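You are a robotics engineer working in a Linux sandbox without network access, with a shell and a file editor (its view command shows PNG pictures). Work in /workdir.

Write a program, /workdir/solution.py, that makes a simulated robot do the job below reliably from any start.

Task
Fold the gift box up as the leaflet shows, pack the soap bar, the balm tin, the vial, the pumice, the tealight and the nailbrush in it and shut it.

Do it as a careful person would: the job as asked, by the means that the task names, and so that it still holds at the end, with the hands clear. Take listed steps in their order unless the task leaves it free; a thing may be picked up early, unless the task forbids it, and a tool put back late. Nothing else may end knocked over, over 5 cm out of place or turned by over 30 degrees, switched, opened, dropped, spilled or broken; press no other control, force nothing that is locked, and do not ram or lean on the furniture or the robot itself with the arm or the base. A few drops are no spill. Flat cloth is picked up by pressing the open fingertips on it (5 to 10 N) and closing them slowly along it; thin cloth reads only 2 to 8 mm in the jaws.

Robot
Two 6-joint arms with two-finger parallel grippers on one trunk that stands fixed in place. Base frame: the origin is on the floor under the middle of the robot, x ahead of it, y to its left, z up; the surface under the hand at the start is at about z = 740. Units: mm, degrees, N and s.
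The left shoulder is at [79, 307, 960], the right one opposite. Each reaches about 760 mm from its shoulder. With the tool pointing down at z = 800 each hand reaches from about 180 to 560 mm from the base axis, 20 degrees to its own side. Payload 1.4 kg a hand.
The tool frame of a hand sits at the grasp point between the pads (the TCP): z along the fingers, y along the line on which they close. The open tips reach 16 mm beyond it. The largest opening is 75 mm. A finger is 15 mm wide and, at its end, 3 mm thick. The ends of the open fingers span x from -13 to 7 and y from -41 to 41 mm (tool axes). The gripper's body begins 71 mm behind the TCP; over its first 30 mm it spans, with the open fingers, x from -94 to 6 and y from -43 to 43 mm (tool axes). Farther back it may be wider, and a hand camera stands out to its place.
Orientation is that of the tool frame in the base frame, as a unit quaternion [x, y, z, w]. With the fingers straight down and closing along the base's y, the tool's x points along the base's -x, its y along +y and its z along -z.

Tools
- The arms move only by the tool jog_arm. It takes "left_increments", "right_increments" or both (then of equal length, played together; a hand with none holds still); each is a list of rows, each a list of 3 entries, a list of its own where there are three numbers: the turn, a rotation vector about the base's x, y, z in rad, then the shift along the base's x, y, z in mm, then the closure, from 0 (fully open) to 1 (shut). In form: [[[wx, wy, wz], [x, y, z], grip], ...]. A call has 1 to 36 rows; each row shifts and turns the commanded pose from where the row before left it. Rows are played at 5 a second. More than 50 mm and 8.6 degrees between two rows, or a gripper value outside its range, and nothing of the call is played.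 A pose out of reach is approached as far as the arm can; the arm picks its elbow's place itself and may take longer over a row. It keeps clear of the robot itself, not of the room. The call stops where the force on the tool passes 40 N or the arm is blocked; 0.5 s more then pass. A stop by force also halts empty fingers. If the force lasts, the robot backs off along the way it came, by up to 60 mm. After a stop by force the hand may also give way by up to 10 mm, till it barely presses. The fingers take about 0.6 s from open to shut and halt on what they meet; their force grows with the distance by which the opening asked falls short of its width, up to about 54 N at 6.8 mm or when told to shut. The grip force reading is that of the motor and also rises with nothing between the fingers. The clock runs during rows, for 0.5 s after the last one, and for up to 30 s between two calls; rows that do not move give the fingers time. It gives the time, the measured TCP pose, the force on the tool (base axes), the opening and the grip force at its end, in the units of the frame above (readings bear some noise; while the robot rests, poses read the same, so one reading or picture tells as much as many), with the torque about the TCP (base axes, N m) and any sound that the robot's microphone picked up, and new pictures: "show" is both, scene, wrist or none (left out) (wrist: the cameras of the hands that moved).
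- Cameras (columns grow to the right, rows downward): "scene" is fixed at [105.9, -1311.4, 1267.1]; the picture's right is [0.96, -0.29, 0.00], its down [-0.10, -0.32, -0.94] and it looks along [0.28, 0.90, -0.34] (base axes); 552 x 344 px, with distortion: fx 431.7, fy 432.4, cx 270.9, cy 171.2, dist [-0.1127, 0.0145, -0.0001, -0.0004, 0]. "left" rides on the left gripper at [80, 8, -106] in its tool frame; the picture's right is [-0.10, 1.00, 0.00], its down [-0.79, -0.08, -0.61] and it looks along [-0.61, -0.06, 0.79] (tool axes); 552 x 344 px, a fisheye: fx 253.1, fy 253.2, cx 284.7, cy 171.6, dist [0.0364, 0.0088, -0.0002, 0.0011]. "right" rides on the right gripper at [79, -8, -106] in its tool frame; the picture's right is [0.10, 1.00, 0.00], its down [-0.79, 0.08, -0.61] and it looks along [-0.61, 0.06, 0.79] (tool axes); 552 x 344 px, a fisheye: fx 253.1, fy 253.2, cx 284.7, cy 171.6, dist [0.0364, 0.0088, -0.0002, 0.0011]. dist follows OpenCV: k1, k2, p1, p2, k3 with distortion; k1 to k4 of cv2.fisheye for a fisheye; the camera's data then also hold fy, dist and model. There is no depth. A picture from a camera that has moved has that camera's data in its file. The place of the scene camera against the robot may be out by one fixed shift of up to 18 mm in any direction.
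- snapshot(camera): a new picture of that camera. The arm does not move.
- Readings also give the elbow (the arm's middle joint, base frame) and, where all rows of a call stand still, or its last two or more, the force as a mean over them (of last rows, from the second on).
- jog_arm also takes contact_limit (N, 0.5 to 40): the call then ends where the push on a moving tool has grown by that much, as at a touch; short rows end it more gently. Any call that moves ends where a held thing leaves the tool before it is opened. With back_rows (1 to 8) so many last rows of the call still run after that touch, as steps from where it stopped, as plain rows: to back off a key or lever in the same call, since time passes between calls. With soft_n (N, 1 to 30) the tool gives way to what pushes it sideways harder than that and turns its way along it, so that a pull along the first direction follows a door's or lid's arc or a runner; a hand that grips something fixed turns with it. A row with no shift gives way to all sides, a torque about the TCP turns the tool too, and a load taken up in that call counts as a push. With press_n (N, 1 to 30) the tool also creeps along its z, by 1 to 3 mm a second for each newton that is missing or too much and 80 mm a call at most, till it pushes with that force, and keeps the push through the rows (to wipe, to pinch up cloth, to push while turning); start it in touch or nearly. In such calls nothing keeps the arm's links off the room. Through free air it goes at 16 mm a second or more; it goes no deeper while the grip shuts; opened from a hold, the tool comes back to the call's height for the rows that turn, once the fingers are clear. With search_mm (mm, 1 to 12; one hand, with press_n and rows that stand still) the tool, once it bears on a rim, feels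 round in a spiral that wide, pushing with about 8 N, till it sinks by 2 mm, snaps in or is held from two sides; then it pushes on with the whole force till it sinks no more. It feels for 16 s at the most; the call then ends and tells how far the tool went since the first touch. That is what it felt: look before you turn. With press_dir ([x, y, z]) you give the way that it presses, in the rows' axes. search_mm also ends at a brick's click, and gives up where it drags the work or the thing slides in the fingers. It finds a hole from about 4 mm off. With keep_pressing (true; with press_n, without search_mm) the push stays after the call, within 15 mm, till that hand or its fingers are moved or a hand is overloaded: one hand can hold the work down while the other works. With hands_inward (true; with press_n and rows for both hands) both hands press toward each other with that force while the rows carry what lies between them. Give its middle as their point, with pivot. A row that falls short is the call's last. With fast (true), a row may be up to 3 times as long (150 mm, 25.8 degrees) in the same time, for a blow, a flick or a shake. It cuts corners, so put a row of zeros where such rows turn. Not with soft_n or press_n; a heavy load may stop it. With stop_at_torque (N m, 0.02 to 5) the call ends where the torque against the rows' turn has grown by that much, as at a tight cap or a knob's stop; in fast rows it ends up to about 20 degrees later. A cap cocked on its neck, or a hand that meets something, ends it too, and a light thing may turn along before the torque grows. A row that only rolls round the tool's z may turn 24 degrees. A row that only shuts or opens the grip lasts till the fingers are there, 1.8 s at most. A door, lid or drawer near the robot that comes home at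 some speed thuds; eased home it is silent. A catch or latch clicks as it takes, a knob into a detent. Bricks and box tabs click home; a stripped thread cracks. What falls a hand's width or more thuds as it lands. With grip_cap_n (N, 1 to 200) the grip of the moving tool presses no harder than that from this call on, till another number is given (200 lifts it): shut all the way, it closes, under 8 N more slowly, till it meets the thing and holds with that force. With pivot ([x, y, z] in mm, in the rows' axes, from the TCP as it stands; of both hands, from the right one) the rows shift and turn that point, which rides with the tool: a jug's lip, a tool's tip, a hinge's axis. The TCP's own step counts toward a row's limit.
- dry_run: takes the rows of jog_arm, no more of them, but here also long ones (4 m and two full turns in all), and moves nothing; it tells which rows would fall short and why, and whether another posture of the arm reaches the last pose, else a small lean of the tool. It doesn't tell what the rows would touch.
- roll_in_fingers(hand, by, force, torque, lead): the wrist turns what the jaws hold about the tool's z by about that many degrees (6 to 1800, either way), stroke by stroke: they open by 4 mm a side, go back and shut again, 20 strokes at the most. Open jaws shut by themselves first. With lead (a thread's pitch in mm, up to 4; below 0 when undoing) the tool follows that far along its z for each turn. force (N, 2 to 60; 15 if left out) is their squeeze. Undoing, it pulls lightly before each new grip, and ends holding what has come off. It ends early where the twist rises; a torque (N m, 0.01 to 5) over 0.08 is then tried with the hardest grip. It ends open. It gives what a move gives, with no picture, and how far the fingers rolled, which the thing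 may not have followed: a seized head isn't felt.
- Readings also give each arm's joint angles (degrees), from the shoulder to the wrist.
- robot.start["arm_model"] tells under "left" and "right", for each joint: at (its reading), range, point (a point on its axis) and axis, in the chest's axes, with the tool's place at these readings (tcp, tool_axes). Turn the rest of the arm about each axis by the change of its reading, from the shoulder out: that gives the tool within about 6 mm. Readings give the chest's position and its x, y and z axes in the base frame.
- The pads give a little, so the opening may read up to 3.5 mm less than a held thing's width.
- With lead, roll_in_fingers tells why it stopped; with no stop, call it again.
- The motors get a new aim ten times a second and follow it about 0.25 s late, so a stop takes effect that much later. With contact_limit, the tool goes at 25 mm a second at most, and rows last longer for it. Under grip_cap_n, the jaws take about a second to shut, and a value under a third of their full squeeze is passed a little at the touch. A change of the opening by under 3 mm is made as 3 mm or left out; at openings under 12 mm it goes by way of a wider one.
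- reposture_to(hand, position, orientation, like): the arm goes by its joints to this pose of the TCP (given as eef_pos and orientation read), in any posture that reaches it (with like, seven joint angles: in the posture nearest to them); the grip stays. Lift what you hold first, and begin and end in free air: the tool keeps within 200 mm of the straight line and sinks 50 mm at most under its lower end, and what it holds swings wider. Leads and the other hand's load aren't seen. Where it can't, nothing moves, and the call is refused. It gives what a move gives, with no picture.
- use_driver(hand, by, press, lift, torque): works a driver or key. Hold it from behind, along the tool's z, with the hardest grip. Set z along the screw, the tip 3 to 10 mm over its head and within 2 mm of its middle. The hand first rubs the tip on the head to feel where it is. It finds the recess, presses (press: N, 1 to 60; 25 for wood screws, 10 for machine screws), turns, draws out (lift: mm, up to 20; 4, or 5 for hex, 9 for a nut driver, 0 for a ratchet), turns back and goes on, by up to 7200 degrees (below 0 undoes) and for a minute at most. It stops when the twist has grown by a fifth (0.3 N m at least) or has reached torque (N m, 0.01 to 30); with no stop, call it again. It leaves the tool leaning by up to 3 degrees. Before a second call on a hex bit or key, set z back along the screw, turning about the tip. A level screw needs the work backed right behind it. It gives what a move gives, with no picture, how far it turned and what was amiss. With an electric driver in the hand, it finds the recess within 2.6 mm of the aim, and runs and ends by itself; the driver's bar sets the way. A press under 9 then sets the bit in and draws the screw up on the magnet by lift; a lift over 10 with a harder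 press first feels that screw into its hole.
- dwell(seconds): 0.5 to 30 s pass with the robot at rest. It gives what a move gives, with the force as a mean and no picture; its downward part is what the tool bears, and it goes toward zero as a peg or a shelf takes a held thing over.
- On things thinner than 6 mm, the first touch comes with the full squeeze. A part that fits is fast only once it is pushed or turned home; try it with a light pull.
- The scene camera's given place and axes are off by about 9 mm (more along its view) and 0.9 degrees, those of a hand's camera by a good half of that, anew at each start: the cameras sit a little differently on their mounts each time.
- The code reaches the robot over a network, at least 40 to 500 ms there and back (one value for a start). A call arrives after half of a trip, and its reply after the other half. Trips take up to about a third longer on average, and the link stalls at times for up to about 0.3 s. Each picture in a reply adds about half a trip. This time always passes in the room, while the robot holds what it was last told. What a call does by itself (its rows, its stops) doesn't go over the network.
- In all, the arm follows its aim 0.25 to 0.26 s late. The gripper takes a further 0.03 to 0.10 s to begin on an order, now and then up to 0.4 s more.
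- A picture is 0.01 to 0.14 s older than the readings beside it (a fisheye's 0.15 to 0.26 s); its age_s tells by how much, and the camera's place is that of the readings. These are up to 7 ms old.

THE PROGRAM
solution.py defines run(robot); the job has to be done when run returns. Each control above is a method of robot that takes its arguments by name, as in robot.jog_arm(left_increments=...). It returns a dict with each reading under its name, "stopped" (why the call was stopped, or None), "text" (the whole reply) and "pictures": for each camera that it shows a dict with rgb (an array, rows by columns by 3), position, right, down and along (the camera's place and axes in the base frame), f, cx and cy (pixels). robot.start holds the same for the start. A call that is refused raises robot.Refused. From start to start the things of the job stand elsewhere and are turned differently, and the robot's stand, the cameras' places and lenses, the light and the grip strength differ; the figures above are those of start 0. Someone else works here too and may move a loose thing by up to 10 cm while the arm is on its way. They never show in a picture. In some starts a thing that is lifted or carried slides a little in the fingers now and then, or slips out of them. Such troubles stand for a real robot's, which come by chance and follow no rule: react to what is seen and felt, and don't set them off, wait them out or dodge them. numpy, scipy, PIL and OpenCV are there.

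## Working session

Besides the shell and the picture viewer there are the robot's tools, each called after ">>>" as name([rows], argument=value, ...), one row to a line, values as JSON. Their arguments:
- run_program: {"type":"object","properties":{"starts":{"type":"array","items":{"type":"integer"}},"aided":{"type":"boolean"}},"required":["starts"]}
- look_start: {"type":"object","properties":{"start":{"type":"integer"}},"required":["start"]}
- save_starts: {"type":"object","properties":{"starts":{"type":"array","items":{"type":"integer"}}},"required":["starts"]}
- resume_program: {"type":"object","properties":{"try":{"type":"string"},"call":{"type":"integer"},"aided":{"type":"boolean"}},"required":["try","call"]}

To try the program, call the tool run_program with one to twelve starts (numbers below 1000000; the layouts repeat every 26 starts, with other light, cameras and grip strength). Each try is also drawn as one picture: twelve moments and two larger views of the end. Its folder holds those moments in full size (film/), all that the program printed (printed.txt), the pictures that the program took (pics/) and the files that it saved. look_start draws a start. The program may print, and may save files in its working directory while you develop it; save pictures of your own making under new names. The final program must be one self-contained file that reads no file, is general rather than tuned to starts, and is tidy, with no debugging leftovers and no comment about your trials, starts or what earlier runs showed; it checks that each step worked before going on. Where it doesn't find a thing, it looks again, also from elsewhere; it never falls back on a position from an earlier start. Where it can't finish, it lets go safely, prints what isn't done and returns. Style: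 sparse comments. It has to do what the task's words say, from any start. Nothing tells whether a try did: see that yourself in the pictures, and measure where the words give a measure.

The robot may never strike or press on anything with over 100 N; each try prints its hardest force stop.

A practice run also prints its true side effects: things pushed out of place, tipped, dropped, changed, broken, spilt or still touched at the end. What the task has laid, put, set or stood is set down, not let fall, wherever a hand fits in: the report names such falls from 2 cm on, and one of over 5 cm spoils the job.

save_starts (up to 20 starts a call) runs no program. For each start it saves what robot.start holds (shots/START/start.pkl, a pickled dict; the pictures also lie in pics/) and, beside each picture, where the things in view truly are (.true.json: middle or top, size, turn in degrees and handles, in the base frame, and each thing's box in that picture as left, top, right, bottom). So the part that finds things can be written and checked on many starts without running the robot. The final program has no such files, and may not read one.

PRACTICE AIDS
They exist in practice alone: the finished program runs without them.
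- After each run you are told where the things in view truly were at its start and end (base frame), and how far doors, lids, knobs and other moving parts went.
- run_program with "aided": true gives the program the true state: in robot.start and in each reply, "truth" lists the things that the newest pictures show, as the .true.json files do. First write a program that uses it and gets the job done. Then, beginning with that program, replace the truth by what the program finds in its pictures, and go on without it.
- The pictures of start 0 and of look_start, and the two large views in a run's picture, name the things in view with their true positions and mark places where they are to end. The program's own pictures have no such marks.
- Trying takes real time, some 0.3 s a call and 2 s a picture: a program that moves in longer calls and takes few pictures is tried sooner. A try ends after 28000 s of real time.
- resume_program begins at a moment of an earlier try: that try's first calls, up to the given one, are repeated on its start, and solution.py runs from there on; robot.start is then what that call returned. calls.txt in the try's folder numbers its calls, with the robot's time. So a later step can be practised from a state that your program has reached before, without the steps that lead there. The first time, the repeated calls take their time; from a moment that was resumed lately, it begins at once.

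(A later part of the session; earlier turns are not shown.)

```bash
cd /workdir; cat src/e_cell.py src/f_moves.py
```

```text
# ---------------------------------------------------------------- robot and belief

TIP = vec(-0.5, 0, 16)
# A point of the tool at a place in the box frame, with the tool's axes, its closure, its push and the creases' angles then.
Aim = namedtuple("Aim", "at R point grip push shape", defaults=(TIP, None, np.zeros(3), None))
ONE_VIEW = np.diag(np.r_[[0.15] * 3, [0.7] * 3] ** 2)


class Cell:
    """The two arms, and a Gaussian belief about their errors and the box's place."""

    def __init__(self, robot):
        self.robot, self.reply = robot, robot.start
        self.arms = {h: Arm(h, robot.start) for h in HANDS}
        self.left, self.right = self.arms["left"], self.arms["right"]
        for arm in self.arms.values():
            arm.read(robot.start)
        self.box = WORK * (1, 1, 0)
        self.angles = dict(FLAT)
        self.cover = np.diag(np.r_[ARM_SPREAD, ARM_SPREAD, 12, 12, 3] ** 2)
        self.clicks = 0

    def other(self, arm):
        return self.right if arm is self.left else self.left

    def part(self, arm):
        return np.arange(len(ARM_SPREAD)) + (0 if arm is self.left else len(ARM_SPREAD))

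    def to_world(self, p, R=np.eye(3)):
        B = rz(self.box[2])
        return B @ p + vec(*self.box[:2], TABLE), B @ R

    def to_box(self, p, R=np.eye(3), box=None):
        box = self.box if box is None else box
        B = rz(-box[2])
        return B @ (p - vec(*box[:2], TABLE)), B @ R

    def correct(self, index, H, cover, x, after):
        """Take in a fit that moved H @ state (prior covariance cover) by x and left the covariance after."""
        gain = self.cover[:, index] @ H.T @ np.linalg.inv(cover)
        step = gain @ x
        self.cover = self.cover - gain @ (cover - after) @ gain.T
        for arm in self.arms.values():
            arm.errors = arm.errors + step[self.part(arm)]
        self.box = self.box + step[-3:]

    def learn_mount(self, arm, pic):
        fit = fit_fingers(pic, arm)
        if fit:
            index = self.part(arm)[14:]
            cover = self.cover[np.ix_(index, index)]
            H, noise = np.eye(6), np.linalg.inv(fit[1]) + np.diag([0.05] * 3 + [0.3] * 3) ** 2
            K = cover @ np.linalg.inv(cover + noise)
            self.correct(index, H, cover, K @ (fit[0] - arm.errors[14:]), cover - K @ cover)
        return fit is not None

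    def may_have_moved(self, mm, deg):
        self.cover[-3:, -3:] += np.diag([mm, mm, deg]) ** 2

    def forget_box(self, mm, deg):
        self.cover[-3:], self.cover[:, -3:] = 0, 0
        self.may_have_moved(mm, deg)

    def glimpse_box(self, arm, pic, loose, mm, deg):
        """Bring the box's place and loose creases (name: spread) near to what a hand picture shows."""
        votes, camera = card_votes(pic), arm.camera()
        x0, spread = np.r_[self.box, [self.angles[n] for n in loose]], np.r_[mm, mm, deg, list(loose.values())]

        def score(x):
            mask = silhouette(pic, *self.to_box(*camera, x[:3]), {**self.angles, **dict(zip(loose, x[3:]))})
            return (votes * mask).sum() - 3 * (((x - x0) / spread) ** 2).sum()

        x = max((climb(score, x0 + np.r_[0, 0, 0, k * spread[3:]], spread) for k in ((0, -1, 1) if loose else (0,))), key=lambda r: r[0])[1]
        self.box, self.angles = x[:3], {**self.angles, **dict(zip(loose, x[3:]))}
        self.forget_box(6, 2)

    def see_box(self, arm, pic, loose=None):
        """Update the belief from a hand picture; None if the box is not as expected."""
        index = np.r_[self.part(arm), -3, -2, -1]
        x0 = np.r_[arm.errors, self.box]
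        eye, axes = self.to_box(*arm.camera())

        def view(x):
            e, A = self.to_box(*arm.camera(x[:-3]), x[-3:])
            return np.r_[spin_of(A @ axes.T), e - eye]

        H = slopes(view, x0)
        cover = H @ self.cover[np.ix_(index, index)] @ H.T + ONE_VIEW
        fit = fit_box(pic, eye, axes, cover, self.angles, loose or {})
        self.last_fit = fit
        if not fit or fit["count"] < 30 or fit["share"] < 0.45 or fit["x"] @ np.linalg.solve(cover, fit["x"]) > 45:
            return None
        self.correct(index, H, cover, fit["x"], fit["cover"])
        self.angles = fit["angles"]
        return fit

    def take(self, reply):
        self.clicks += str(reply.get("heard")).count("click")
        self.reply = reply
        for arm in self.arms.values():
            arm.read(reply)
            if reply["stopped"] or any(k.startswith(arm.name + " hand out of reach") for k in reply):
                arm.goal, arm.trim, arm.bias, arm.sent = arm.q.copy(), np.zeros(6), np.zeros(6), arm.chain(arm.q)[:2]
        return reply

    def play(self, tracks, rest=0, show=None, **options):
        """Play joint tracks {arm: [(q, grip, bias), ...]} together, one entry a row."""
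        if self.robot is None:
            for arm, track in tracks.items():
                arm.goal, arm.grip, arm.bias = track[-1] if track else (arm.goal, arm.grip, arm.bias)
                arm.q = arm.goal
            return {"stopped": None}
        count = max(len(t) for t in tracks.values()) + rest
        for first in range(0, count, 36):
            call = dict(options)
            for arm, track in tracks.items():
                rows = []
                for k in range(first, min(count, first + 36)):
                    q, arm.grip, arm.bias = track[min(k, len(track) - 1)] if track else (arm.goal, arm.grip, arm.bias)
                    arm.trim = np.clip(arm.trim + q - arm.goal, np.minimum(arm.trim, -FRICTION), np.maximum(arm.trim, FRICTION))
                    arm.goal = q
                    p, R = arm.chain(q + arm.trim + arm.bias)[:2]
                    rows.append([np.radians(spin_of(R @ arm.sent[1].T)).tolist(), (p - arm.sent[0]).tolist(), float(arm.grip)])
                    arm.sent = p, R
                call[arm.name + "_increments"] = rows
            if show and first + 36 >= count:
                call["show"] = show
            reply = self.take(self.robot.jog_arm(**call))
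            if reply["stopped"]:
                break
        return reply

    def tool_pose(self, aim):
        return self.to_world(aim.at - aim.R @ aim.point, aim.R)

    def joints(self, arm, aim, near=None):
        q, room = arm.solve(*self.tool_pose(aim), near)
        if room < 1:
            raise Trouble(f"the {arm.name} hand cannot reach {aim.at.round()} of the box")
        return q

    def sweep(self, plans, step):
        """Joint tracks along straight lines through each arm's aims, in step with each other."""
        tracks = {arm: [(arm.goal, arm.grip, arm.bias)] for arm in plans}
        for aims in zip(*plans.values()):
            legs, size = [], 0
            for arm, aim in zip(plans, aims):
                q, grip, bias = tracks[arm][-1]
                p, R = self.to_box(*arm.true_chain(q)[:2])
                wide = 0 if aim.grip is None else aim.grip - grip
                point = aim.point + (0, 37.5 * wide * np.sign(aim.point[1]), 0)
                p, w = p + R @ point, spin_of(aim.R @ R.T)
                lead = arm.strain(self.joints(arm, aim, q), aim.point, rz(self.box[2]) @ aim.push) - bias
                size = max(size, np.linalg.norm(aim.at - p) / step, np.linalg.norm(w) / min(6.0, step), np.abs(lead).max() / 1.5)
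                legs.append((arm, aim, p, R, point, w, grip, wide, bias, lead))
            for arm, aim, p, R, point, w, grip, wide, bias, lead in legs:
                for t in np.linspace(0, 1, int(size) + 2)[1:]:
                    between = Aim(p + t * (aim.at - p), spin(t * w) @ R, point + t * (aim.point - point))
                    tracks[arm].append((self.joints(arm, between, tracks[arm][-1][0]), grip + t * wide, bias + t * lead))
        return {arm: track[1:] for arm, track in tracks.items()}

    def settle(self, *arms, within=1.2):
        """Work off what the soft joints leave between goal and reading."""
        for _ in range(3):
            off = [a for a in arms if np.linalg.norm(a.chain(a.q)[0] - a.chain(a.goal)[0]) > within]
            if not off:
                break
            for arm in off:
                arm.trim = np.clip(arm.trim + 0.9 * (arm.goal - arm.q), -2, 2)
            self.play({arm: [] for arm in off}, rest=1)


# ---------------------------------------------------------------- keeping clear


def make_hand():
    """Balls that cover a hand: place in the tool frame, radius, and the finger that carries each (or 0)."""
    balls = []
    for s in (1, -1):
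        for h, t in ((2, 3.2), (14, 5.5), (28, 8.3), (42, 13.5), (56, 19), (68, 24)):
            balls += [(7 - t / 2, s * t / 2, 16 - h, t / 2, s), (-h / 2, s * t / 3, 16 - h, 1 + t / 3, s),
                      (-5 - h, s * t / 4, 16 - h, 1 + t / 3, s)]
        balls.append((-87, s * 21, -56, 8, s))
    balls += [(x, s * y, z, 9, 0) for x, y, z in ((-85, 35, -76), (-58, 36, -75), (-32, 37, -73), (-4, 34, -69), (-44, 25, -112)) for s in (1, -1)]
    balls += [(x, 0, z, r, 0) for x, z, r in ((-88, -72, 9), (-88, -107, 9), (-2, -75, 9), (-2, -112, 9), (-44, -95, 22), (-43, -130, 22),
                                              (32, -120, 9), (60, -126, 9), (80, -110, 10), (92, -121, 13))]
    return np.array(balls, float)


HAND = make_hand()
FINGERS = int(np.count_nonzero(HAND[:, 4]))
# Balls over the forearm and the two links of the wrist, each in its own frame.
LINKS = (vec((0, 27, -243, 80), (0, 12, -150, 32), (0, 25, -105, 34), (0, 16, -50, 40), (0, -3, 0, 48)),
         vec((0, -49, 70, 27), (0, -77, 56, 28), *[(s * x, y, z, r) for x, y, z, r in ((20, -25, 4, 27), (21, -72, 85, 11), (11, -91, 82, 15)) for s in (1, -1)]),
         vec((17, 0, 0, 29), (-22, 0, -15, 27), (-44, 0, 8, 30)))
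LINK_RADII = np.concatenate(LINKS)[:, 3]
# Something to stay above: middle, heading, half sizes and top.
Block = namedtuple("Block", "at turn half top")
TRUNK = Block(vec(-145, 0), 0, vec(300, 420), 850)
SHOULDERS = [Block(vec(60, y), 0, vec(45, 45), 1020) for y in (-300, 300)]
PARKED = vec(-12, 0, 90, 75, 90, 0)
UP = vec(0, 0, 1)
SHUT = 1.0


def tool(yaw, lean_u=0.0, lean_v=0.0):
    """Tool axes: the fingers' slanted edge faces yaw, and the hand leans toward +u and +v by so many degrees."""
    return spin(vec(-lean_v, lean_u, 0)) @ rz(yaw) @ DOWN


def beyond(block, xy):
    """How far places lie outside a block."""
    X = np.abs((xy - block.at) @ rz(block.turn)[:2, :2]) - block.half
    return np.linalg.norm(np.maximum(X, 0), axis=-1) + np.minimum(X.max(-1), 0)


def gap_to_blocks(balls, blocks):
    gap = np.inf
    for block in blocks:
        out, over = beyond(block, balls[:, :2]), balls[:, 2] - block.top
        gap = min(gap, (np.hypot(np.maximum(out, 0), np.maximum(over, 0)) + np.minimum(np.maximum(out, over), 0) - balls[:, 3]).min())
    return gap


def closure(width):
    return 1 - width / 75


def low_corner(R, y=0.0):
    """The lowest point of a fingertip's end."""
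    return vec(-0.5 - 7 * np.clip(R[2, 0] / 0.1, -1, 1), y, 16)


def make_skin():
    """Points on the four long edges of the shut fingers, from the middle of their tip."""
    h = np.arange(0, 71, 2.0)
    thick = np.interp(h, (0, 30, 40, 71), (3, 8.3, 12.8, 25.6))
    return np.concatenate([np.c_[x, s * thick, -h] for s in (1, -1) for x in (7.5 + 0 * h, -7.5 - h)])


FINGER_SKIN = make_skin()


def by_cost(*ranges):
    """All combinations of (values, best, cost per unit), the cheapest first."""
    grid = np.array(np.meshgrid(*[r[0] for r in ranges], indexing="ij"), float).reshape(len(ranges), -1).T
    cost = sum(((grid[:, k] - best) * weight) ** 2 for k, (_, best, weight) in enumerate(ranges))
    return grid[np.argsort(cost, kind="stable")]


def arm_points(hand, p, R, at, axes):
    yaw = axes[4] * np.sign(axes[4] @ (at[4] - at[3]))
    frames = (at[3], axes[3], unit(at[3] - at[2])), (at[3], axes[3], yaw), (at[4], yaw, R[:, 2])
    return np.concatenate([p + hand @ R.T] + [o + link[:, :3] @ (x, skew(z) @ x, z) for link, (o, x, z) in zip(LINKS, frames)])


def gap_between(a, b):
    """Between two arms' balls; the robot itself keeps a margin free, going by its readings."""
    reach = a[:, None, 3] + b[None, :, 3]
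    return min((cdist(a[:, :3], b[:, :3]) - reach).min(), (cdist(a[:, 4:], b[:, 4:]) - reach).min() - 3)


def paces(a, b):
    """The distance between two sets of joint angles, in steps of about a centimetre."""
    return np.abs((b - a) / (1.5, 1.5, 2, 3, 4, 6)).max(-1)


def grow_path(arm, goal, clear):
    """Grow two random trees of joint angles toward each other."""
    random, trees = np.random.default_rng(0), [[[arm.goal]], [[goal]]]

    def extend(tree, q):
        branch = tree[int(np.argmin(paces(np.array([b[-1] for b in tree]), q)))]
        q = branch[-1] + (q - branch[-1]) * min(1, 5 / (paces(branch[-1], q) + 1e-9))
        if arm.room(q) > 0 and clear(branch[-1], q):
            tree.append(branch + [q])
            return True

    for k in range(900):
        near, far = trees[k % 2], trees[1 - k % 2]
        if extend(near, near[random.integers(len(near))][-1] + random.normal(size=6) * (12, 12, 16, 24, 24, 36)):
            while extend(far, near[-1][-1]):
                if paces(far[-1][-1], near[-1][-1]) < 1e-3:
                    rough, path = trees[0][-1] + trees[1][-1][-2::-1], [arm.goal]
                    while len(rough) > 1:
                        rough = rough[next(n for n in range(len(rough) - 1, 0, -1) if n == 1 or clear(rough[0], rough[n])):]
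                        path.append(rough[0])
                    return path


class Mover(Cell):
    """Chooses poses that are in reach and clear, and travels between them."""

    def __init__(self, robot):
        super().__init__(robot)
        self.blocks = {"trunk": TRUNK}
        self.holder = self.held = self.pressing = None
        self.room = np.inf

    def rehearse(self, step, box):
        """The least room that a step would have with the box at a place; nothing moves."""
        twin = copy(self)
        twin.arms = {name: copy(arm) for name, arm in self.arms.items()}
        twin.left, twin.right = twin.arms.values()
        twin.robot, twin.holder, twin.box, twin.angles, twin.room = None, None, box, dict(self.angles), np.inf
        for arm in twin.arms.values():
            arm.goal, arm.exit = PARKED, []
        try:
            step(twin)
        except Trouble:
            return -np.inf
        return twin.room

    def need(self, arm, room):
        self.room = min(self.room, room)
        if room < 2:
            raise Trouble(f"the {arm.name} hand has no room for its next move")

    def expect(self, arm, low, high, what):
        if self.robot and not low <= arm.width <= high:
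            raise Trouble(f"the {arm.name} hand does not feel {what} between its fingers")

    def balls(self, arm, q=None, grip=None):
        """Balls over hand and forearm: true place, radius, and place as the readings have it."""
        local = HAND[:, :3] + np.outer(HAND[:, 4], (0, 37.5 * (1 - (arm.grip if grip is None else grip)), 0))
        local, q = np.r_[local, arm.load[:, :3]], arm.goal if q is None else q
        true, read = arm_points(local, *arm.true_chain(q)), arm_points(local, *arm.chain(q))
        return np.c_[true, np.r_[HAND[:, 3], arm.load[:, 3], LINK_RADII], read]

    def gap_to_box(self, balls, angles, skip=()):
        P, gap = (balls[:, :3] - vec(*self.box[:2], TABLE)) @ rz(self.box[2]), np.inf
        for name, (R, t) in fold_frames(angles).items():
            if name not in skip:
                X = (P - t) @ R
                gap = min(gap, (np.hypot(np.maximum(outside(name, X[:, :2]), 0), X[:, 2] - CARD / 2) - balls[:, 3]).min())
        return gap - CARD / 2

    def gap_to_trunk(self, balls):
        return gap_to_blocks(balls[:, [4, 5, 6, 3]], [TRUNK, *SHOULDERS]) - 11.5

    def gap_to_room(self, balls):
        low = (balls[:, 2] - balls[:, 3]).min()
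        return min(low - TABLE, gap_to_blocks(balls, [block for block in self.blocks.values() if block.top > low - 30]))

    def fingers(self, aim, grip=None):
        """The balls over the fingers alone, at an aim."""
        p, R = self.tool_pose(aim)
        local = HAND[:FINGERS, :3] + np.outer(HAND[:FINGERS, 4], (0, 37.5 * (1 - (aim.grip if grip is None else grip)), 0))
        return np.c_[p + local @ R.T, HAND[:FINGERS, 3]]

    def rate(self, arm, aims, avoid=None, shapes=None, least=-np.inf):
        """The least room along aims (mm, or like amounts), and the balls that the arm sweeps."""
        q, grip, room, swept = None, arm.grip, np.inf if aims else -np.inf, []
        for aim in aims:
            q, free = arm.solve(*self.tool_pose(aim), q)
            room = min(room, 2.5 * free)
            if room < least:
                break
            grip = grip if aim.grip is None else aim.grip
            balls = self.balls(arm, q, grip)
            lead = arm.strain(q, aim.point, rz(self.box[2]) @ aim.push)
            swept += [balls[9:], self.balls(arm, q + lead, grip)[FINGERS:] if aim.push.any() else balls[-1:]]
            room = min(room, 2.5 * arm.room(q + lead), self.gap_to_room(balls[FINGERS:]), 2 + self.gap_to_trunk(np.concatenate(swept[-2:])),
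                       self.gap_to_room(balls[:FINGERS][HAND[:FINGERS, 2] < -20]),
                       *[self.gap_to_box(balls[FINGERS:], shape) for shape in ([aim.shape or self.angles] + (shapes or []))])
            if avoid is not None:
                room = min(room, *[gap_between(b, avoid) for b in swept[-2:]])
            if room < least:
                break
        return room, np.concatenate(swept or [np.zeros((0, 7))])

    def fitting(self, arm, options, make, enough=14, **limits):
        """(room, option, swept balls): first those with room enough, in their order, then the tight ones."""
        tight = []
        for option in options:
            room, swept = self.rate(arm, make(*option), least=2, **limits)
            if room >= enough:
                yield room, option, swept
            elif room >= 2:
                tight.append((room, option, swept))
        yield from sorted(tight, key=lambda t: -t[0])

    def choose(self, arm, options, make, **limits):
        room, option, _ = next(self.fitting(arm, options, make, **limits), (0, None, None))
        self.need(arm, room)
        return option

    def way(self, arm, goal, grip):
        """Joint angles to pass through on a clear way to the goal, or None."""
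        if self.robot is None:
            return [goal]
        others, known = self.balls(self.other(arm)), {}

        def gap(q):
            balls = self.balls(arm, q, grip)
            return vec(self.gap_to_room(balls), self.gap_to_box(balls, self.angles), gap_between(balls, others), self.gap_to_trunk(balls))

        ends = [(q, np.maximum(gap(q) - (3, 3, 1, 2), (-30, -30, -2, -3))) for q in (arm.goal, goal)]

        def free(q):
            need = np.min([least + max(0, paces(q, end) - 4) * vec(1, 1, 0.5, 0.3) for end, least in ends] + [(14, 14, 14, 5)], axis=0)
            return (gap(q) > need).all()

        def clear(a, b):
            key = a.tobytes() + b.tobytes()
            if key not in known:
                count = int(paces(a, b)) + 1
                known[key] = all(free(a + (b - a) * k / count) for k in sorted(range(1, count + 1), key=lambda k: k * 7 % count))
            return known[key]

        def asides(q):
            shifts = [vec(-out, -up, -fold, 0, 0, 0) for out in (0, 20, 45) for up, fold in ((0, 0), (8, 0), (18, 0), (30, -10))]
            return [np.clip(q + d, arm.low + 2, arm.high - 2) for d in shifts]

        paths = sorted(([arm.goal, a, b, goal] for a in asides(arm.goal) for b in asides(goal)),
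                       key=lambda path: sum(map(paces, path, path[1:])))
        path = next((p for p in paths if clear(p[0], p[1]) and clear(p[2], p[3]) and clear(p[1], p[2])), None)
        path = path or grow_path(arm, goal, clear)
        return path and path[1:]

    def travel(self, arm, goal, grip=None, alone=False, **options):
        """Go through free air to joint angles or an aim, sending the other arm aside if need be."""
        self.leave(arm)
        if isinstance(goal, Aim):
            goal, grip = self.joints(arm, goal), goal.grip
        grip, other = arm.grip if grip is None else grip, self.other(arm)
        if not alone and not other.exit and gap_between(self.balls(arm, goal, grip), self.balls(other)) < 20:
            self.park(other)
        path = self.way(arm, goal, min(grip, arm.grip))
        if path is None and not alone:
            self.park(other)
            path = self.way(arm, goal, min(grip, arm.grip))
        if path is None:
            raise Trouble(f"the {arm.name} hand finds no clear way")
        track, q0 = [], arm.goal
        for q in path:
            poses = [arm.chain(q0 + t * (q - q0))[:2] for t in np.linspace(0, 1, 7)]
            size = max(max(np.linalg.norm(b[0] - a[0]) / 40, np.linalg.norm(spin_of(b[1] @ a[1].T)) / 7.5)
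                       for a, b in zip(poses, poses[1:]))
            count = int(np.ceil(6 * size - 1e-6))
            track += [(q0 + (q - q0) * k / count, grip, np.zeros(6)) for k in range(1, count + 1)]
            q0 = q
        return self.run({arm: track or [(goal, grip, np.zeros(6))]}, **{"rest": 1, **options})

    def park(self, arm):
        if arm.exit or paces(arm.goal, PARKED) > 2:
            self.travel(arm, PARKED, alone=True)

    def run(self, tracks, **options):
        """Play tracks that must not be stopped."""
        reply = self.play(tracks, **options)
        if reply["stopped"]:
            raise Trouble("a move was stopped: " + str(reply["stopped"]))
        for key in reply:
            if "out of reach" in key:
                raise Trouble(f"{key}: {reply[key]}")
        return reply

    def move(self, arm, aims, step=12.0, **options):
        return self.together({arm: aims}, step, **options)

    def together(self, plans, step=12.0, **options):
        return self.run(self.sweep(plans, step), **options)

    def insist(self, arm, aims, step, **options):
        """Move through aims although card slides between the pads."""
        for aim in aims:
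            for _ in range(3):
                stopped = self.play(self.sweep({arm: [aim]}, step), **options)["stopped"]
                if not stopped:
                    break
                if "held thing" not in stopped:
                    raise Trouble("a move was stopped: " + stopped)

    def leave(self, *arms):
        """Let go of the box."""
        plans = {arm: arm.exit for arm in arms if arm.exit}
        for arm in plans:
            arm.exit, self.holder = [], None if arm is self.holder else self.holder
        if len({len(aims) for aims in plans.values()}) > 1:
            groups = [{arm: aims} for arm, aims in plans.items()]
        else:
            groups = [plans] if plans else []
        for group in groups:
            self.together({arm: aims[:-1] for arm, aims in group.items()}, rest=2)
            self.together({arm: aims[-1:] for arm, aims in group.items()}, 14)

    def wait(self, seconds):
        if self.robot:
            self.take(self.robot.dwell(seconds=seconds))

    def back_off(self):
        """After trouble: loosen the grips and draw both hands up and away from whatever they touch."""
        self.holder = None
        for arm in self.arms.values():
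            p, R = self.to_box(*arm.true_chain(arm.goal)[:2])
            grip = min(arm.grip, max(0, closure(arm.width + 16)))
            arm.exit, arm.hold, arm.load = [], None, arm.load[:0]
            for shift in (0, 0, 0), 30 * unit(UP - R[:, 2]), 75 * unit(UP - R[:, 2]):
                if self.gap_to_box(self.balls(arm), self.angles) < 25 or p[2] < 70:
                    try:
                        self.play(self.sweep({arm: [Aim(p + shift, R, np.zeros(3), grip)]}, 8), rest=2, grip_cap_n=200)
                    except Trouble:
                        break

    def hold_aims(self, arm, force, u, v, yaw, lean_u, lean_v):
        R = tool(arm.side * yaw, lean_u, arm.side * lean_v)
        at, tip = vec(u, v, CARD), low_corner(R)
        return [Aim(at + (0, 0, 62), R, tip, 1.0), Aim(at + (0, 0, 9), R, tip), Aim(at, R, tip, push=vec(0, 0, -3)),
                Aim(at, R, tip, push=vec(0, 0, -force))]

    def prepare(self, arm, options, make, places, force):
        """Bring a hand to the start of its best option while the other presses the box's floor down at one of the places."""
        other, best = self.other(arm), (0, None, None)
        leans = by_cost((range(-80, 81, 20), -20, 0.4), (range(-45, 16, 15), -10, 1), (range(0, 41, 10), 20, 1),
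                        (range(len(places)), 0, 15))
        holds = [(*places[int(k)], *o) for *o, k in leans[:200]]
        if self.holder is other and self.held[:2] in places:
            holds.insert(0, self.held)

        def pressing(*hold):
            down = self.hold_aims(other, force, *hold)
            fingers = self.fingers(down[-1], SHUT)
            return down[::-3] if min(self.gap_to_box(fingers, shape, ("floor",)) for shape in shapes) > 6 else []

        for room, option, swept in islice(self.fitting(arm, options, make), 8):
            shapes = [aim.shape for aim in make(*option) if aim.shape] + [self.angles]
            free, hold, _ = next(self.fitting(other, holds, pressing, 10, avoid=swept, shapes=shapes), (0, None, None))
            best = max(best, (min(room, free), option, hold), key=lambda b: b[0])
            if best[0] >= 10:
                break
        self.note(arm, best)
        room, option, hold = best
        self.need(arm, room)
        if self.holder is not other or hold is not self.held:
            self.leave(other)
        self.travel(arm, make(*option)[0])
        down = self.hold_aims(other, force, *hold)
        if self.holder is None:
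            self.travel(other, down[0], alone=True)
            self.move(other, down[1:2], 16)
        self.move(other, down[3 if self.holder else 2:], 5, rest=1)
        self.holder, self.held, self.pressing = other, hold, down[-1]
        other.exit = [down[2], down[1], down[0]._replace(grip=None)]
        return option

    def note(self, arm, best):
        pass
```

```bash
cd /workdir; cat src/h_fold.py
```

```text
# ---------------------------------------------------------------- folding

TAG = {1: "L", -1: "R"}


def grasp(name, u, v, way, flip):
    """A grip on a panel by its faces: the fingertips at the flat place (u, v), pointing along the heading way."""
    z, y = vec(cos(way), sin(way), 0), vec(0, 0, flip)
    return name, vec(u, v, CARD / 2), np.array([np.cross(y, z), y, z]).T


def upright_grasp(name, s, u, w, lean, facing=1):
    """A grip from above on a side or an ear, w over the table, leaning toward +u, the slanted edge facing +u or -u."""
    return grasp(name + TAG[s], u, s * (104.9 + w), -s * (90 + lean), -s * facing)


def gripping(hold, shape, back=0.0, grip=None):
    name, at, R = hold
    Q, t = fold_frames(shape)[name]
    return Aim(Q @ (at - back * R[:, 2]) + t, Q @ R, TIP, grip, shape=shape)


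def carried(aim, Q, about, shift=(0, 0, 0)):
    return aim._replace(at=Q @ (aim.at - about) + about + shift, R=Q @ aim.R)


def springs_to(held):
    """Where a crease comes to rest after it was held at an angle."""
    return max(0.0, 0.62 * held - 5.5)


class Folder(Surveyor):
    def arm_at(self, s):
        return self.left if s > 0 else self.right

    def shape(self, **angles):
        return {**self.angles, **angles}

    def pry(self, arm, R, pad, hinge, out, r, squeeze, lift, first, top):
        """Raise a flat panel's edge by friction with a pad, then get under it and swing it up to the angle top."""
        def edge(a, under, n, f):
            return Aim(hinge + r * (out * cos(a) + UP * sin(a)) - UP * under, R, pad,
                       push=-out * (n * cos(a) + f * sin(a)) + UP * (f * cos(a) - n * sin(a)))

        def on_table(gap, n=0):
            return Aim(hinge + out * (r + gap), R, pad, push=-out * n - 3 * UP)

        def with_holder(aims, step):
            drag = [self.pressing._replace(push=self.pressing.push + 0.3 * out * max(0, -out @ aim.push)) for aim in aims]
            self.together({arm: aims, self.holder: drag}, step, rest=1)

        self.move(arm, [Aim(hinge + out * (r + 6) + UP * 10, R, pad)], 16)
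        if first:
            self.move(arm, [on_table(6), on_table(0)], 4)
            with_holder([on_table(0, squeeze)], 4)
            self.tell("squeezed", arm, pad)
            self.move(arm, [edge(a, 0, squeeze, lift * min(1, 2.7 * a / first)) for a in np.linspace(0, first, 9)[1:]], 4, rest=2)
            self.tell("pried", arm, pad)
            with_holder([Aim(hinge + out * (r + 8) + UP * 0.45 * r, R, pad)], 6)
        self.move(arm, [Aim(hinge + out * (r + 6) + UP, R, pad)], 6)
        self.tell("under", arm, pad)
        self.move(arm, [edge(a, 14, squeeze / 2 * (1 - a / 70), 0.75 * lift) for a in np.linspace(np.degrees(np.arcsin(18 / r)), top, 7)], 7)
        self.tell("up", arm, pad)

    def fold_side(self, s):
        arm, name, out = self.arm_at(s), "side" + TAG[s], vec(0, s, 0)
        hinge = vec(0, s * 106.4, 0.5)

        def pose(lean):
            R = tool(0, lean, s * 12)
            return R, low_corner(R, s * 25)

        def push(a, f, lean):
            normal = UP * cos(a) - out * sin(a)
            return Aim(hinge + UP + 38 * (out * cos(a) + UP * sin(a)) - 1.5 * normal, *pose(lean), closure(50), f * normal, self.shape(**{name: a}))

        def outline(lean):
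            start = Aim(hinge + out * 55.4 + UP * 62, *pose(lean), closure(50))
            return [start, start._replace(at=hinge + out * 49.4, push=-16 * out), push(90, 3, lean), push(165, 9, lean)]

        lean, = self.prepare(arm, by_cost((range(-45, 16, 5), -3, 1)), outline, [(0, -s * 28), (0, -s * 45)], 20)
        self.pry(arm, *pose(lean), hinge, out, 49.4, 16, 6, 38 * (self.angles[name] < 20), 70)
        self.move(arm, [push(a, a / 18, lean) for a in range(75, 166, 15)], 10)
        self.wait(6)
        self.tell("over", arm)
        self.move(arm, [push(a, f, lean) for a, f in ((145, 2), (120, 0), (95, 0), (75, 0))] + [outline(lean)[0]._replace(at=hinge + out * 15 + UP * 68)], 16)
        self.angles[name] = 93.0

    def astride(self, hold, shape, width, back=0.0):
        """The grip for a shape, opened and shifted so that the panel as it stands is midway between the fingers."""
        (name, at, R), aim = hold, gripping(hold, shape, back, closure(width))
        Q, t = fold_frames(self.angles)[name]
        across = [(Q @ (at + R @ (x, 0, -h)) + t - aim.at) @ aim.R[:, 1] for x, h in ((7, 0), (-8, 0), (7, 24), (-32, 24))]
        return aim._replace(at=aim.at + aim.R[:, 1] * (max(across) + min(across)) / 2)

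    def take_hold(self, holds, shape, width=60, back=42):
        """Grip panels {arm: grasp}, which brings them to the shape."""
        for arm, hold in holds.items():
            self.travel(arm, self.astride(hold, shape, width, back), alone=bool(self.other(arm).exit), rest=0)
        self.together({arm: [self.astride(hold, shape, width)] for arm, hold in holds.items()}, 10, rest=1)
        self.together({arm: [self.astride(hold, shape, 24), gripping(hold, shape, grip=closure(14)), gripping(hold, shape, grip=SHUT)]
                       for arm, hold in holds.items()}, 5, rest=2)
        for arm, hold in holds.items():
            arm.hold = gripping(hold, shape)
            arm.exit = [self.astride(hold, shape, 45), self.astride(hold, shape, 45, back)]
        for arm, hold in holds.items():
            self.tell("hold " + hold[0], arm)
            self.expect(arm, 0.8, 13, "the card")

    def hold_sides(self, arms, options, moves=lambda: ()):
        """Grip each arm's own side by the first option (u, lean, ...) that lets it carry the box through moves(...)."""
        shape = self.shape(sideL=88, sideR=88)

        def room(arm, u, lean, *rest):
            hold = upright_grasp("side", arm.side, u, 18, lean)
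            aim = gripping(hold, shape, grip=SHUT)
            aims = [self.astride(hold, shape, 60, 42), aim] + [carried(aim, *move)._replace(shape=FLAT) for move in moves(*rest)]
            ears = self.gap_to_box(self.fingers(aim, closure(45)), shape, ("floor", hold[0]))
            return min(12, ears + 2, self.rate(arm, aims, least=2)[0])

        best = -np.inf, None
        for option in options:
            best = max(best, (min(room(arm, *option) for arm in arms), option), key=lambda b: b[0])
            if best[0] >= 12:
                break
        self.note(arms[0], (max(best[0], -99), best[1], None))
        self.need(arms[0], best[0])
        self.leave(*arms)
        self.take_hold({arm: upright_grasp("side", arm.side, best[1][0], 18, best[1][1]) for arm in arms}, shape)
        self.angles.update({"side" + TAG[arm.side]: 89.0 for arm in arms})
        return best[1][2:]

    def box_gap(self, box):
        """How far the box at a place keeps from all else on the table."""
        P = rim_points(fold_frames(self.angles), RIM[::2])[0] @ rz(box[2]).T + (*box[:2], TABLE)
        balls = np.c_[P, np.zeros(len(P))]
        lying = [block for block in self.blocks.values() if block is not TRUNK and not self.in_tray(vec(*block.at, TABLE))]
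        return min(gap_to_blocks(balls, lying), gap_to_blocks(balls[P[:, 2] > TABLE + 10], [TRUNK]), P[:, 0].min() - 110)

    def box_way(self, goal):
        """Places to slide the box through to a goal, or None."""
        least = min(5, self.box_gap(self.box) - 1)
        for *shift, part in by_cost(((-30, -15, 0), 0, 1), ((-30, -15, 0, 15, 30), 0, 1), ((0, 0.5, 1), 0.5, 20)):
            via = np.r_[(self.box + goal)[:2] / 2 + shift, self.box[2] + part * (goal - self.box)[2]]
            way = [*np.linspace(self.box, via, 5)[1:], *np.linspace(via, goal, 5)[1:]]
            if all(self.box_gap(box) > least for box in way):
                return way

    def slide_box(self, way):
        moves = [(rz(box[2] - self.box[2]), np.zeros(3), self.to_box(vec(*box[:2], TABLE))[0]) for box in way]
        arms = list(self.arms.values())
        self.hold_sides(arms, by_cost(((-20, 0), 0, 0.5), ((-40, -25, -10, 5), -10, 1)), lambda: moves[1::2])
        self.together({arm: [carried(arm.hold, *move) for move in moves] for arm in arms}, 8, rest=2)
        self.box = way[-1]
        self.settle(*arms)
        self.leave(*arms)

    def make_room(self, x, steps, enough, slack):
        """Slide the box toward x ahead, in the middle, till one of the steps has room; gives that step and whether the box moved."""
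        def cost(box):
            return np.linalg.norm((box - (x, 0, 0)) * (1, 0.4, 2))

        grid = by_cost((x + np.arange(-40, 41, 5), x, 1), (range(-180, 181, 10), 0, 0.4), (range(-20, 21, 5), 0, 2))
        free = (box for box in grid if self.box_gap(box) > 6 and self.box_way(box))
        first, tried, best = next(free, self.box), [], (-np.inf, None, None)
        for box in chain([self.box] if cost(self.box) < cost(first) + slack else [], [first], free, [self.box]):
            if len(tried) < 12 and all(np.abs((box - other) / (9, 25, 4)).max() > 1 for other in tried) or box is self.box:
                tried.append(box)
                for step in steps:
                    best = max(best, (self.rehearse(step, box), box, step), key=lambda b: b[0])
                    self.tell(f"rehearsed {box} {best[0]:.0f}")
                    if best[0] >= enough:
                        break
            if best[0] >= enough or len(tried) >= 12:
                break
        room, box, step = best
        if step is None:
            raise Trouble("there is no place on the table where the hands have room")
        moved = box is not self.box
        if moved:
            self.slide_box(self.box_way(box))
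        return step, moved

    def tilt(self, e):
        """With both sides in the hands, rock the tray over its front (e = -1) or back crease, so the table bends that wall."""
        def move(a, ahead):
            return ry(e * a), vec(e * 76.6, 0, CARD / 2), vec(ahead * min(1, a / 30), 0, 0)

        if e < 0:
            options = by_cost(((-15, 0, 15), 0, 0.2), ((0, 10, 20), 10, 0.3), ((50, 55, 60, 65), 65, 2), ((0, 20, 40), 0, 0.1))
        else:
            options = by_cost(((-15, 0, 15), 0, 0.2), ((-45, -35, -25), -30, 0.3), ((32, 36, 40, 44), 42, 2), ((0,), 0, 0))
        arms = list(self.arms.values())
        top, ahead = self.hold_sides(arms, options, lambda top, ahead: [move(a, ahead) for a in np.linspace(0, top, 4)[1:]])
        angles = np.linspace(0, top, 7)
        self.together({arm: [carried(arm.hold, *move(a, ahead))._replace(push=-1.5 * UP) for a in angles[1:]] for arm in arms}, 5)
        self.wait(5)
        self.tell("tilted", self.right)
        self.together({arm: [carried(arm.hold, *move(a, ahead)) for a in angles[-2::-1]] for arm in arms}, 6, rest=2)
        self.angles["front" if e < 0 else "back"] = springs_to(top)
        self.leave(*arms)

    def fold_ear(self, s, e, most, end):
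        """Turn an ear in by strokes of the wrist, far enough that it springs back to the angle end."""
        arm, name = self.arm_at(s), ("fear" if e < 0 else "bear")
        others = self.balls(self.other(arm))

        def shape(a):
            return self.shape(**{name + TAG[s]: a, "side" + TAG[s]: 88})

        def hold(facing, lean):
            return upright_grasp(name, s, e * (73.2 + (32 if facing == e else 46)), 32, e * lean, facing)

        def stroke(facing, lean):
            """The first and last angle in reach."""
            g, start = hold(facing, lean), self.angles[name + TAG[s]]
            fits = lambda a, back=0: self.rate(arm, [gripping(g, shape(a), back, SHUT)], others)[0] > 4
            first = next((a for a in start + np.arange(0, 26, 5) if fits(a) and fits(a, 32)), None)
            last = first
            while last is not None and last < most and fits(min(most, last + 5)):
                last = min(most, last + 5)
            return (-1 if first is None else last - 0.1 * abs(lean) - 0.1 * (first - start)), first, last, facing, lean

        for _ in range(3):
            score, first, last, *option = max(stroke(facing, lean) for facing in (e, -e) for lean in (0, -12, 12))
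            self.note(arm, (score, (first or 0, last or 0, *option), None))
            if score < self.angles[name + TAG[s]] + 20:
                break
            g = hold(*option)
            self.take_hold({arm: g}, shape(first), 50 if first > 70 else 65, 32)
            self.tell("ear", arm)
            self.move(arm, [gripping(g, shape(a)) for a in np.linspace(first, last, 2 + int((last - first) / 12))[1:]], 6)
            self.wait(5 if last > most - 8 else 2)
            self.tell("held", arm)
            self.expect(arm, 0.8, 6, "the ear")
            rest = max(first, min(end, springs_to(last) + 6))
            self.move(arm, [gripping(g, shape(a)) for a in np.linspace(last, rest, 6)[1:]], 6)
            self.angles[name + TAG[s]] = min(end, springs_to(last))
            arm.exit = [self.astride(g, shape(rest), 32, back) for back in (0, 32)]
            self.leave(arm)
            self.tell("off")
            if last > most - 8:
                return
        raise Trouble("an ear is out of reach")

    def roll_front(self, arm):
        """Push the front wall up, then roll the inner wall over the ears between the fingers."""
        def axes(lean_u, lean_v):
            R = tool(-90 * arm.side, lean_u, arm.side * lean_v)
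            return R, np.sign(R[0, 1])

        def raising(a, f, v, lean_u, lean_v, gap=0):
            (R, inward), shape = axes(lean_u * max(0, 1 - a / 90), lean_v), self.shape(front=a)
            at = on_panel(shape, "inner", -180.5, v, 0.5) - (gap, 0, 0)
            return Aim(at, R, vec(-0.5, inward * 5.3, 3), SHUT, f * vec(cos(15), 0, sin(15)), shape)

        def rolling(a, f, v, lean_u, lean_v):
            top = np.clip(a - 12, a / 2, 90)
            (R, inward), shape = axes(0, lean_v), self.shape(front=90, top=top, inner=a - top)
            Q, t = fold_frames(shape)["inner"]
            at = Q @ vec(-168, v, 0) + t - (np.interp(a, (80, 100), (3, 0)), 0, 0)
            width = max(0, at[0] + 78.1 + np.interp(a, (90, 130), (4, 0)))
            push = f * vec(max(0, Q[0, 2]), 0, Q[2, 2])
            return Aim(at, R, low_corner(R, inward * (width / 2 + 1e-3)), closure(width), push, shape)

        start = self.angles["front"]

        def outline(*option):
            outside = raising(start, 0, *option, gap=8)
            return [outside._replace(at=outside.at + 25 * UP), outside, raising(60, 3, *option),
                    rolling(10, 5, *option), rolling(90, 7, *option), rolling(170, 7, *option)]

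        options = by_cost(((-59, -20, 0, 20, 59), 20 * arm.side, 0.2), ((-10, 0, 10, 15), -10, 1), ((0, 12), 0, 1))
        option = self.prepare(arm, options, outline, [(20, -arm.side * 45), (45, -arm.side * 60)], 18)
        self.move(arm, outline(*option)[1:2] + [raising(start, 0, *option)], 8)
        self.move(arm, [raising(a, 3.5 - a / 60, *option) for a in np.linspace(start + 5, 90, 7)], 7, rest=2)
        self.tell("front up", arm)
        self.move(arm, [rolling(a, 4.5, *option) for a in range(15, 106, 15)], 5)
        down = rolling(105, 0, *option)
        down = down._replace(point=down.point * (1, 0, 1), at=vec(-56, option[0], 0), grip=closure(45))
        self.insist(arm, [down._replace(at=down.at + w * UP, push=-f * UP) for w, f in ((30, 7), (18, 8), (8, 8), (8, 2))], 5, rest=1)
        self.tell(f"rolled w{arm.width:.1f}", arm)
        end = down._replace(at=vec(-73.3, option[0], 7))
        for width in (32, 20):
            self.insist(arm, [end._replace(at=end.at + (width / 2 - 5, 0, 0), grip=closure(width), push=-2 * UP)], 3, rest=2)
            self.tell(f"closing w{arm.width:.1f}", arm)
        self.insist(arm, [end._replace(grip=SHUT)], 3, rest=3)
        self.tell(f"pinched w{arm.width:.1f}", arm)
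        self.expect(arm, 5.5, 12, "the doubled wall")
        self.wait(2)
        arm.exit = [end._replace(grip=closure(36)), end._replace(at=end.at + 60 * UP, grip=None)]
        self.leave(arm)
        self.angles.update(front=90, top=90, inner=90, sideL=90, sideR=90, fearL=90, fearR=90)
        self.tell("off")

    def press_top(self, arm):
        """Press the rolled wall down till its tabs click into the floor."""
        def aims(v, yaw):
            R = tool(arm.side * yaw, -2, arm.side * 5)
            at = vec(-70, arm.side * v, 52)
            return [Aim(at + 45 * UP, R, TIP, SHUT), Aim(at + 5 * UP, R), Aim(at, R, push=-3 * UP), Aim(at, R, push=-22 * UP)]

        down = aims(*self.choose(arm, by_cost(((0, 30, 55), 30, 0.3), ((-60, -30, 0, 30), 0, 0.3)), aims))
        self.travel(arm, down[0])
        self.move(arm, down[1:2], 10, rest=1)
        self.settle(arm)
        self.move(arm, down[2:], 4, rest=3)
        self.tell("pressed", arm)
        self.move(arm, down[2::-1], 8)

    def hold_wall(self, arm, avoid, shapes, force=5):
        """Grip the front wall or the hand's own side, clear of the other arm's sweep, and bear down on it."""
        def hold(wall, along, lean):
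            if wall:
                return upright_grasp("side", arm.side, along, 20, -lean)
            name, at, R = grasp("front", -76.6 - 20, -arm.side * along, -arm.side * lean, arm.side)
            return name, at + (0, 0, 3.3), R

        def aims(*option):
            g = hold(*option)
            fingers = self.fingers(gripping(g, self.angles), closure(45))
            held = ("floor", g[0]) if option[0] else ("floor", "front", "top", "inner", "fearL", "fearR")
            clear = min(self.gap_to_box(fingers, shape, held) for shape in shapes) > 6
            return [gripping(g, self.angles, 44 / cos(option[2]), closure(45)), gripping(g, self.angles, 0, SHUT)] if clear else []

        options = by_cost(((0, 1), 1, 5), ((-75, -60, -45, -30, -15), -45, 0.3), ((0, 15, 30, 45, 55), 15, 0.6))
        best = max(((min(room, 14), -k, o) for k, o in enumerate(options)
                    for room in [self.rate(arm, aims(*o), avoid, shapes, 2)[0]]), key=lambda b: b[:2])
        self.note(arm, (best[0], best[2], None))
        self.need(arm, best[0])
        self.take_hold({arm: hold(*best[2])}, self.angles, 45, 44 / cos(best[2][2]))
        self.move(arm, [arm.hold._replace(push=-force * UP)])
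        arm.exit.insert(0, arm.hold)

    def raise_lid(self, arm):
        """Slip the fingers under a wing from the side and swing the back wall and the lid up."""
        s, name = arm.side, "wing" + TAG[arm.side]

        def push(a, f, yaw, lean_u, lean_v, out=0):
            lid = np.interp(a, (0, 98, 135), (0, 8, 45))
            shape, R = self.shape(back=a - lid, lid=lid), tool(s * yaw, lean_u, s * lean_v)
            Q, t = fold_frames(shape)[name]
            at = Q @ vec(205, s * 126, 0) + t
            X = (at + FINGER_SKIN @ R.T - t) @ Q
            at = at - Q[:, 2] * X[outside(name, X[:, :2]) < 0, 2].max() + (0, s * out, 0)
            return Aim(at, R, TIP, SHUT, f * (Q[:, 2] - vec(0, s * max(0, cos(a)), 0)), shape)

        start = self.angles["back"] + self.angles["lid"]

        def outline(*pose):
            under = push(start - 5, 0, *pose, out=28)
            return [under._replace(at=under.at + (0, s * 12, 50), shape=None), under._replace(shape=None),
                    *[push(a, 1.5, *pose) for a in (start, 60, 90, 126)]]

        pose = self.choose(arm, by_cost((range(-60, 41, 20), 0, 0.3), ((-15, 0, 15), 0, 1), ((35, 45, 55), 45, 1)), outline)
        aims = outline(*pose)
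        self.note(arm, (self.rate(arm, aims)[0], pose, None))
        self.leave(arm)
        self.travel(arm, aims[0])
        self.hold_wall(self.other(arm), self.rate(arm, aims)[1], [aim.shape for aim in aims[2:]])
        self.move(arm, [aims[1], push(start - 5, 0, *pose)], 10)
        self.move(arm, [push(a, 2.5, *pose) for a in np.linspace(start + 10, 126, 10)], 9)
        self.wait(10)
        self.tell("lid", arm)
        self.move(arm, [push(a, 0, *pose) for a in (110, 90, 70, 50)] + [push(50, 0, *pose, out=45)], 14)
        self.angles.update(back=44, lid=12)
        self.tell("off")

    def hooking(self, hold, depth, shape):
        """Come down astride a panel of the leaning lid, draw it up to the shape with the rear finger, and grip it."""
        end, aims = gripping(hold, shape, grip=SHUT), []
        for t in np.linspace(0, 1, 5):
            now = gripping(hold, {n: a + t * (shape[n] - a) for n, a in self.angles.items()})
            width, at = 56 - 32 * t, now.at + depth * (end.R - now.R)[:, 2]
            aims.append(now._replace(at=at, R=end.R, point=TIP + (0, np.sign(end.R[0, 1]) * width / 2, 0), grip=closure(width)))
        behind = aims[0]._replace(at=aims[0].at + (14, 0, 0))
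        return [behind._replace(at=behind.at + (depth + 22) * UP), behind, *aims[1:], end._replace(grip=closure(14)), end]

    def turn_lid_panel(self, arm, options, make):
        """Grip a wing or the flap and carry it through shapes, while the other hand holds the tray."""
        def outline(*option):
            hold, depth, shapes = make(*option)
            return self.hooking(hold, depth, shapes[0]) + [gripping(hold, shape, grip=SHUT) for shape in shapes[1:]]

        option = self.choose(arm, options, outline, enough=9)
        (hold, depth, shapes), aims = make(*option), outline(*option)
        self.note(arm, (self.rate(arm, aims)[0], option, None))
        self.leave(self.other(arm))
        self.travel(arm, aims[0])
        self.hold_wall(self.other(arm), self.rate(arm, aims)[1], [shapes[0], shapes[-1]])
        self.move(arm, aims[1:2], 10, rest=1)
        self.move(arm, aims[2:8], 8, rest=2)
        self.tell("caught", arm)
        self.expect(arm, 0.8, 6, "the card")
        self.move(arm, aims[8:], 6)
        self.wait(5)
        self.tell("held", arm)
        name = hold[0]
        self.angles[name] = springs_to(shapes[-1][name])
        loose = {**shapes[-1], name: self.angles[name] + 4}
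        self.move(arm, [gripping(hold, {**loose, name: a}) for a in np.linspace(shapes[-1][name], loose[name], 5)[1:]], 6)
        self.move(arm, [gripping(hold, loose, grip=closure(24))], rest=2)
        end = gripping(hold, self.angles)._replace(R=gripping(hold, loose).R)
        arm.exit = [end._replace(grip=closure(34)), end._replace(at=end.at - 45 * end.R[:, 2])]
        self.leave(arm)
        self.tell("off")

    def fold_wing(self, s):
        name = "wing" + TAG[s]

        def make(tilt, lid):
            shapes = [self.shape(**{name: a}, back=80, lid=lid) for a in np.linspace(0, 146, 9)]
            return grasp(name, 234, s * 130, 180 + s * tilt, -s), 18, shapes

        self.turn_lid_panel(self.arm_at(s), by_cost(((32, 40, 48), 40, 1), ((10, 20, 30), 15, 0.5)), make)

    def bend_flap(self, arm):
        def make(top, v, tilt, flip, first, last):
            path = np.linspace((min(85, first - 18), max(18, first - 85), 0), (last - 8, 8, top), 9)
            shapes = [self.shape(back=back, lid=lid, flap=flap) for back, lid, flap in path]
            return grasp("flap", 284, arm.side * v, 180 + arm.side * tilt, flip), 26, shapes

        self.turn_lid_panel(arm, by_cost(((115, 125, 135), 135, 3), ((0, 35), 35, 0.1), ((-15, 0, 15), 0, 0.3), ((-1, 1), 0, 0),
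                                         ((95, 105, 115), 105, 0.4), ((38, 48, 58), 52, 0.6)), make)

    def shut_lid(self, arm):
        """Draw the lid over with one finger's pad, tuck the flap in with the other finger, and press the lid home."""
        start, other, s = self.angles["back"] + self.angles["lid"], self.other(arm), arm.side

        def push(a, f, v, slant, width=60, gap=0):
            back = np.interp(a, (start, 112), (self.angles["back"], 90))
            shape = self.shape(back=back, lid=a - back)
            Q, t = fold_frames(shape)["lid"]
            slope = np.interp(a, (60, 90, 103, 142, 157, 168, 169, 170), (62, 52, 40, 38, 66, 55, 72, 86))
            R = ry(slope) @ rz(-s * slant * np.interp(a, (142, 157), (1, 0))) @ np.array([(0, s, 0), (0, 0, s), (1, 0, 0)]).T
            over = np.interp(a, (103, 142), (16, 26))
            point, u = (vec(-0.5, s * width / 2, 16 - over), 270.5) if a < 142 else (vec(-0.5, s * width / 2, 16), 270.5 - over)
            down = np.interp(a, (start, 90, 103, 150), (0.5, 1, 3, 0)) * (gap == 0)
            return Aim(Q @ vec(u, s * v, 0) + t + gap * UP, R, point, closure(width), f * Q[:, 2] - down * Q[:, 0], shape)

        def outline(*option):
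            return [push(start, 0, *option, gap=45), *[push(a, 2, *option) for a in (start, 75, 90, 103, 142, 157)],
                    push(168, 3, *option, 27), push(180, 15, *option)]

        option = self.choose(arm, by_cost(((15, 30, 45), 35, 0.3), ((0, 15, 30), 15, 0.5)), outline)
        aims = outline(*option)
        self.note(arm, (self.rate(arm, aims)[0], option, None))
        self.travel(arm, aims[0])
        self.hold_wall(other, self.rate(arm, aims[:5])[1], [aim.shape for aim in aims[1:5:3]])
        self.move(arm, [push(start, 0, *option, gap=8)], 9)
        self.move(arm, [push(start, 0, *option)], 4, rest=1)
        self.tell("on", arm, aims[1].point)
        for a in (70, 88, 103):
            self.move(arm, [push(b, np.interp(b - start, (0, 25), (0, 1.5)), *option) for b in (a - 10, a)], 7, rest=1)
            self.tell(f"{a}", arm, aims[1].point)
        self.angles = aims[4].shape
        self.park(other)
        for a, f, w in ((111, 1, 60), (120, 1.5, 60), (131, 2, 60), (142, 2, 60), (150, 2, 60), (157, 1.5, 60), (157, 1.5, 38), (157, 1.5, 27), (163, 2, 27),
                        (168, 2.5, 27), (169, 2.5, 36), (170, 2.5, 60), (175, 3, 60), (180, 5, 60), (180, 10, 60), (180, 15, 60)):
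            aim = push(a, f, *option, w)
            self.insist(arm, [aim], 5, rest=2)
            self.tell(f"{a} {f} {w}", arm, aim.point)
        self.wait(5)
        self.angles.update(back=90, lid=90)
        for h in (0, 10, 60):
            self.move(arm, [push(180, 0, *option, gap=h)], 5, rest=3)
            self.tell(f"off {h}", arm, aim.point)

    def tell(self, *a):
        pass
```

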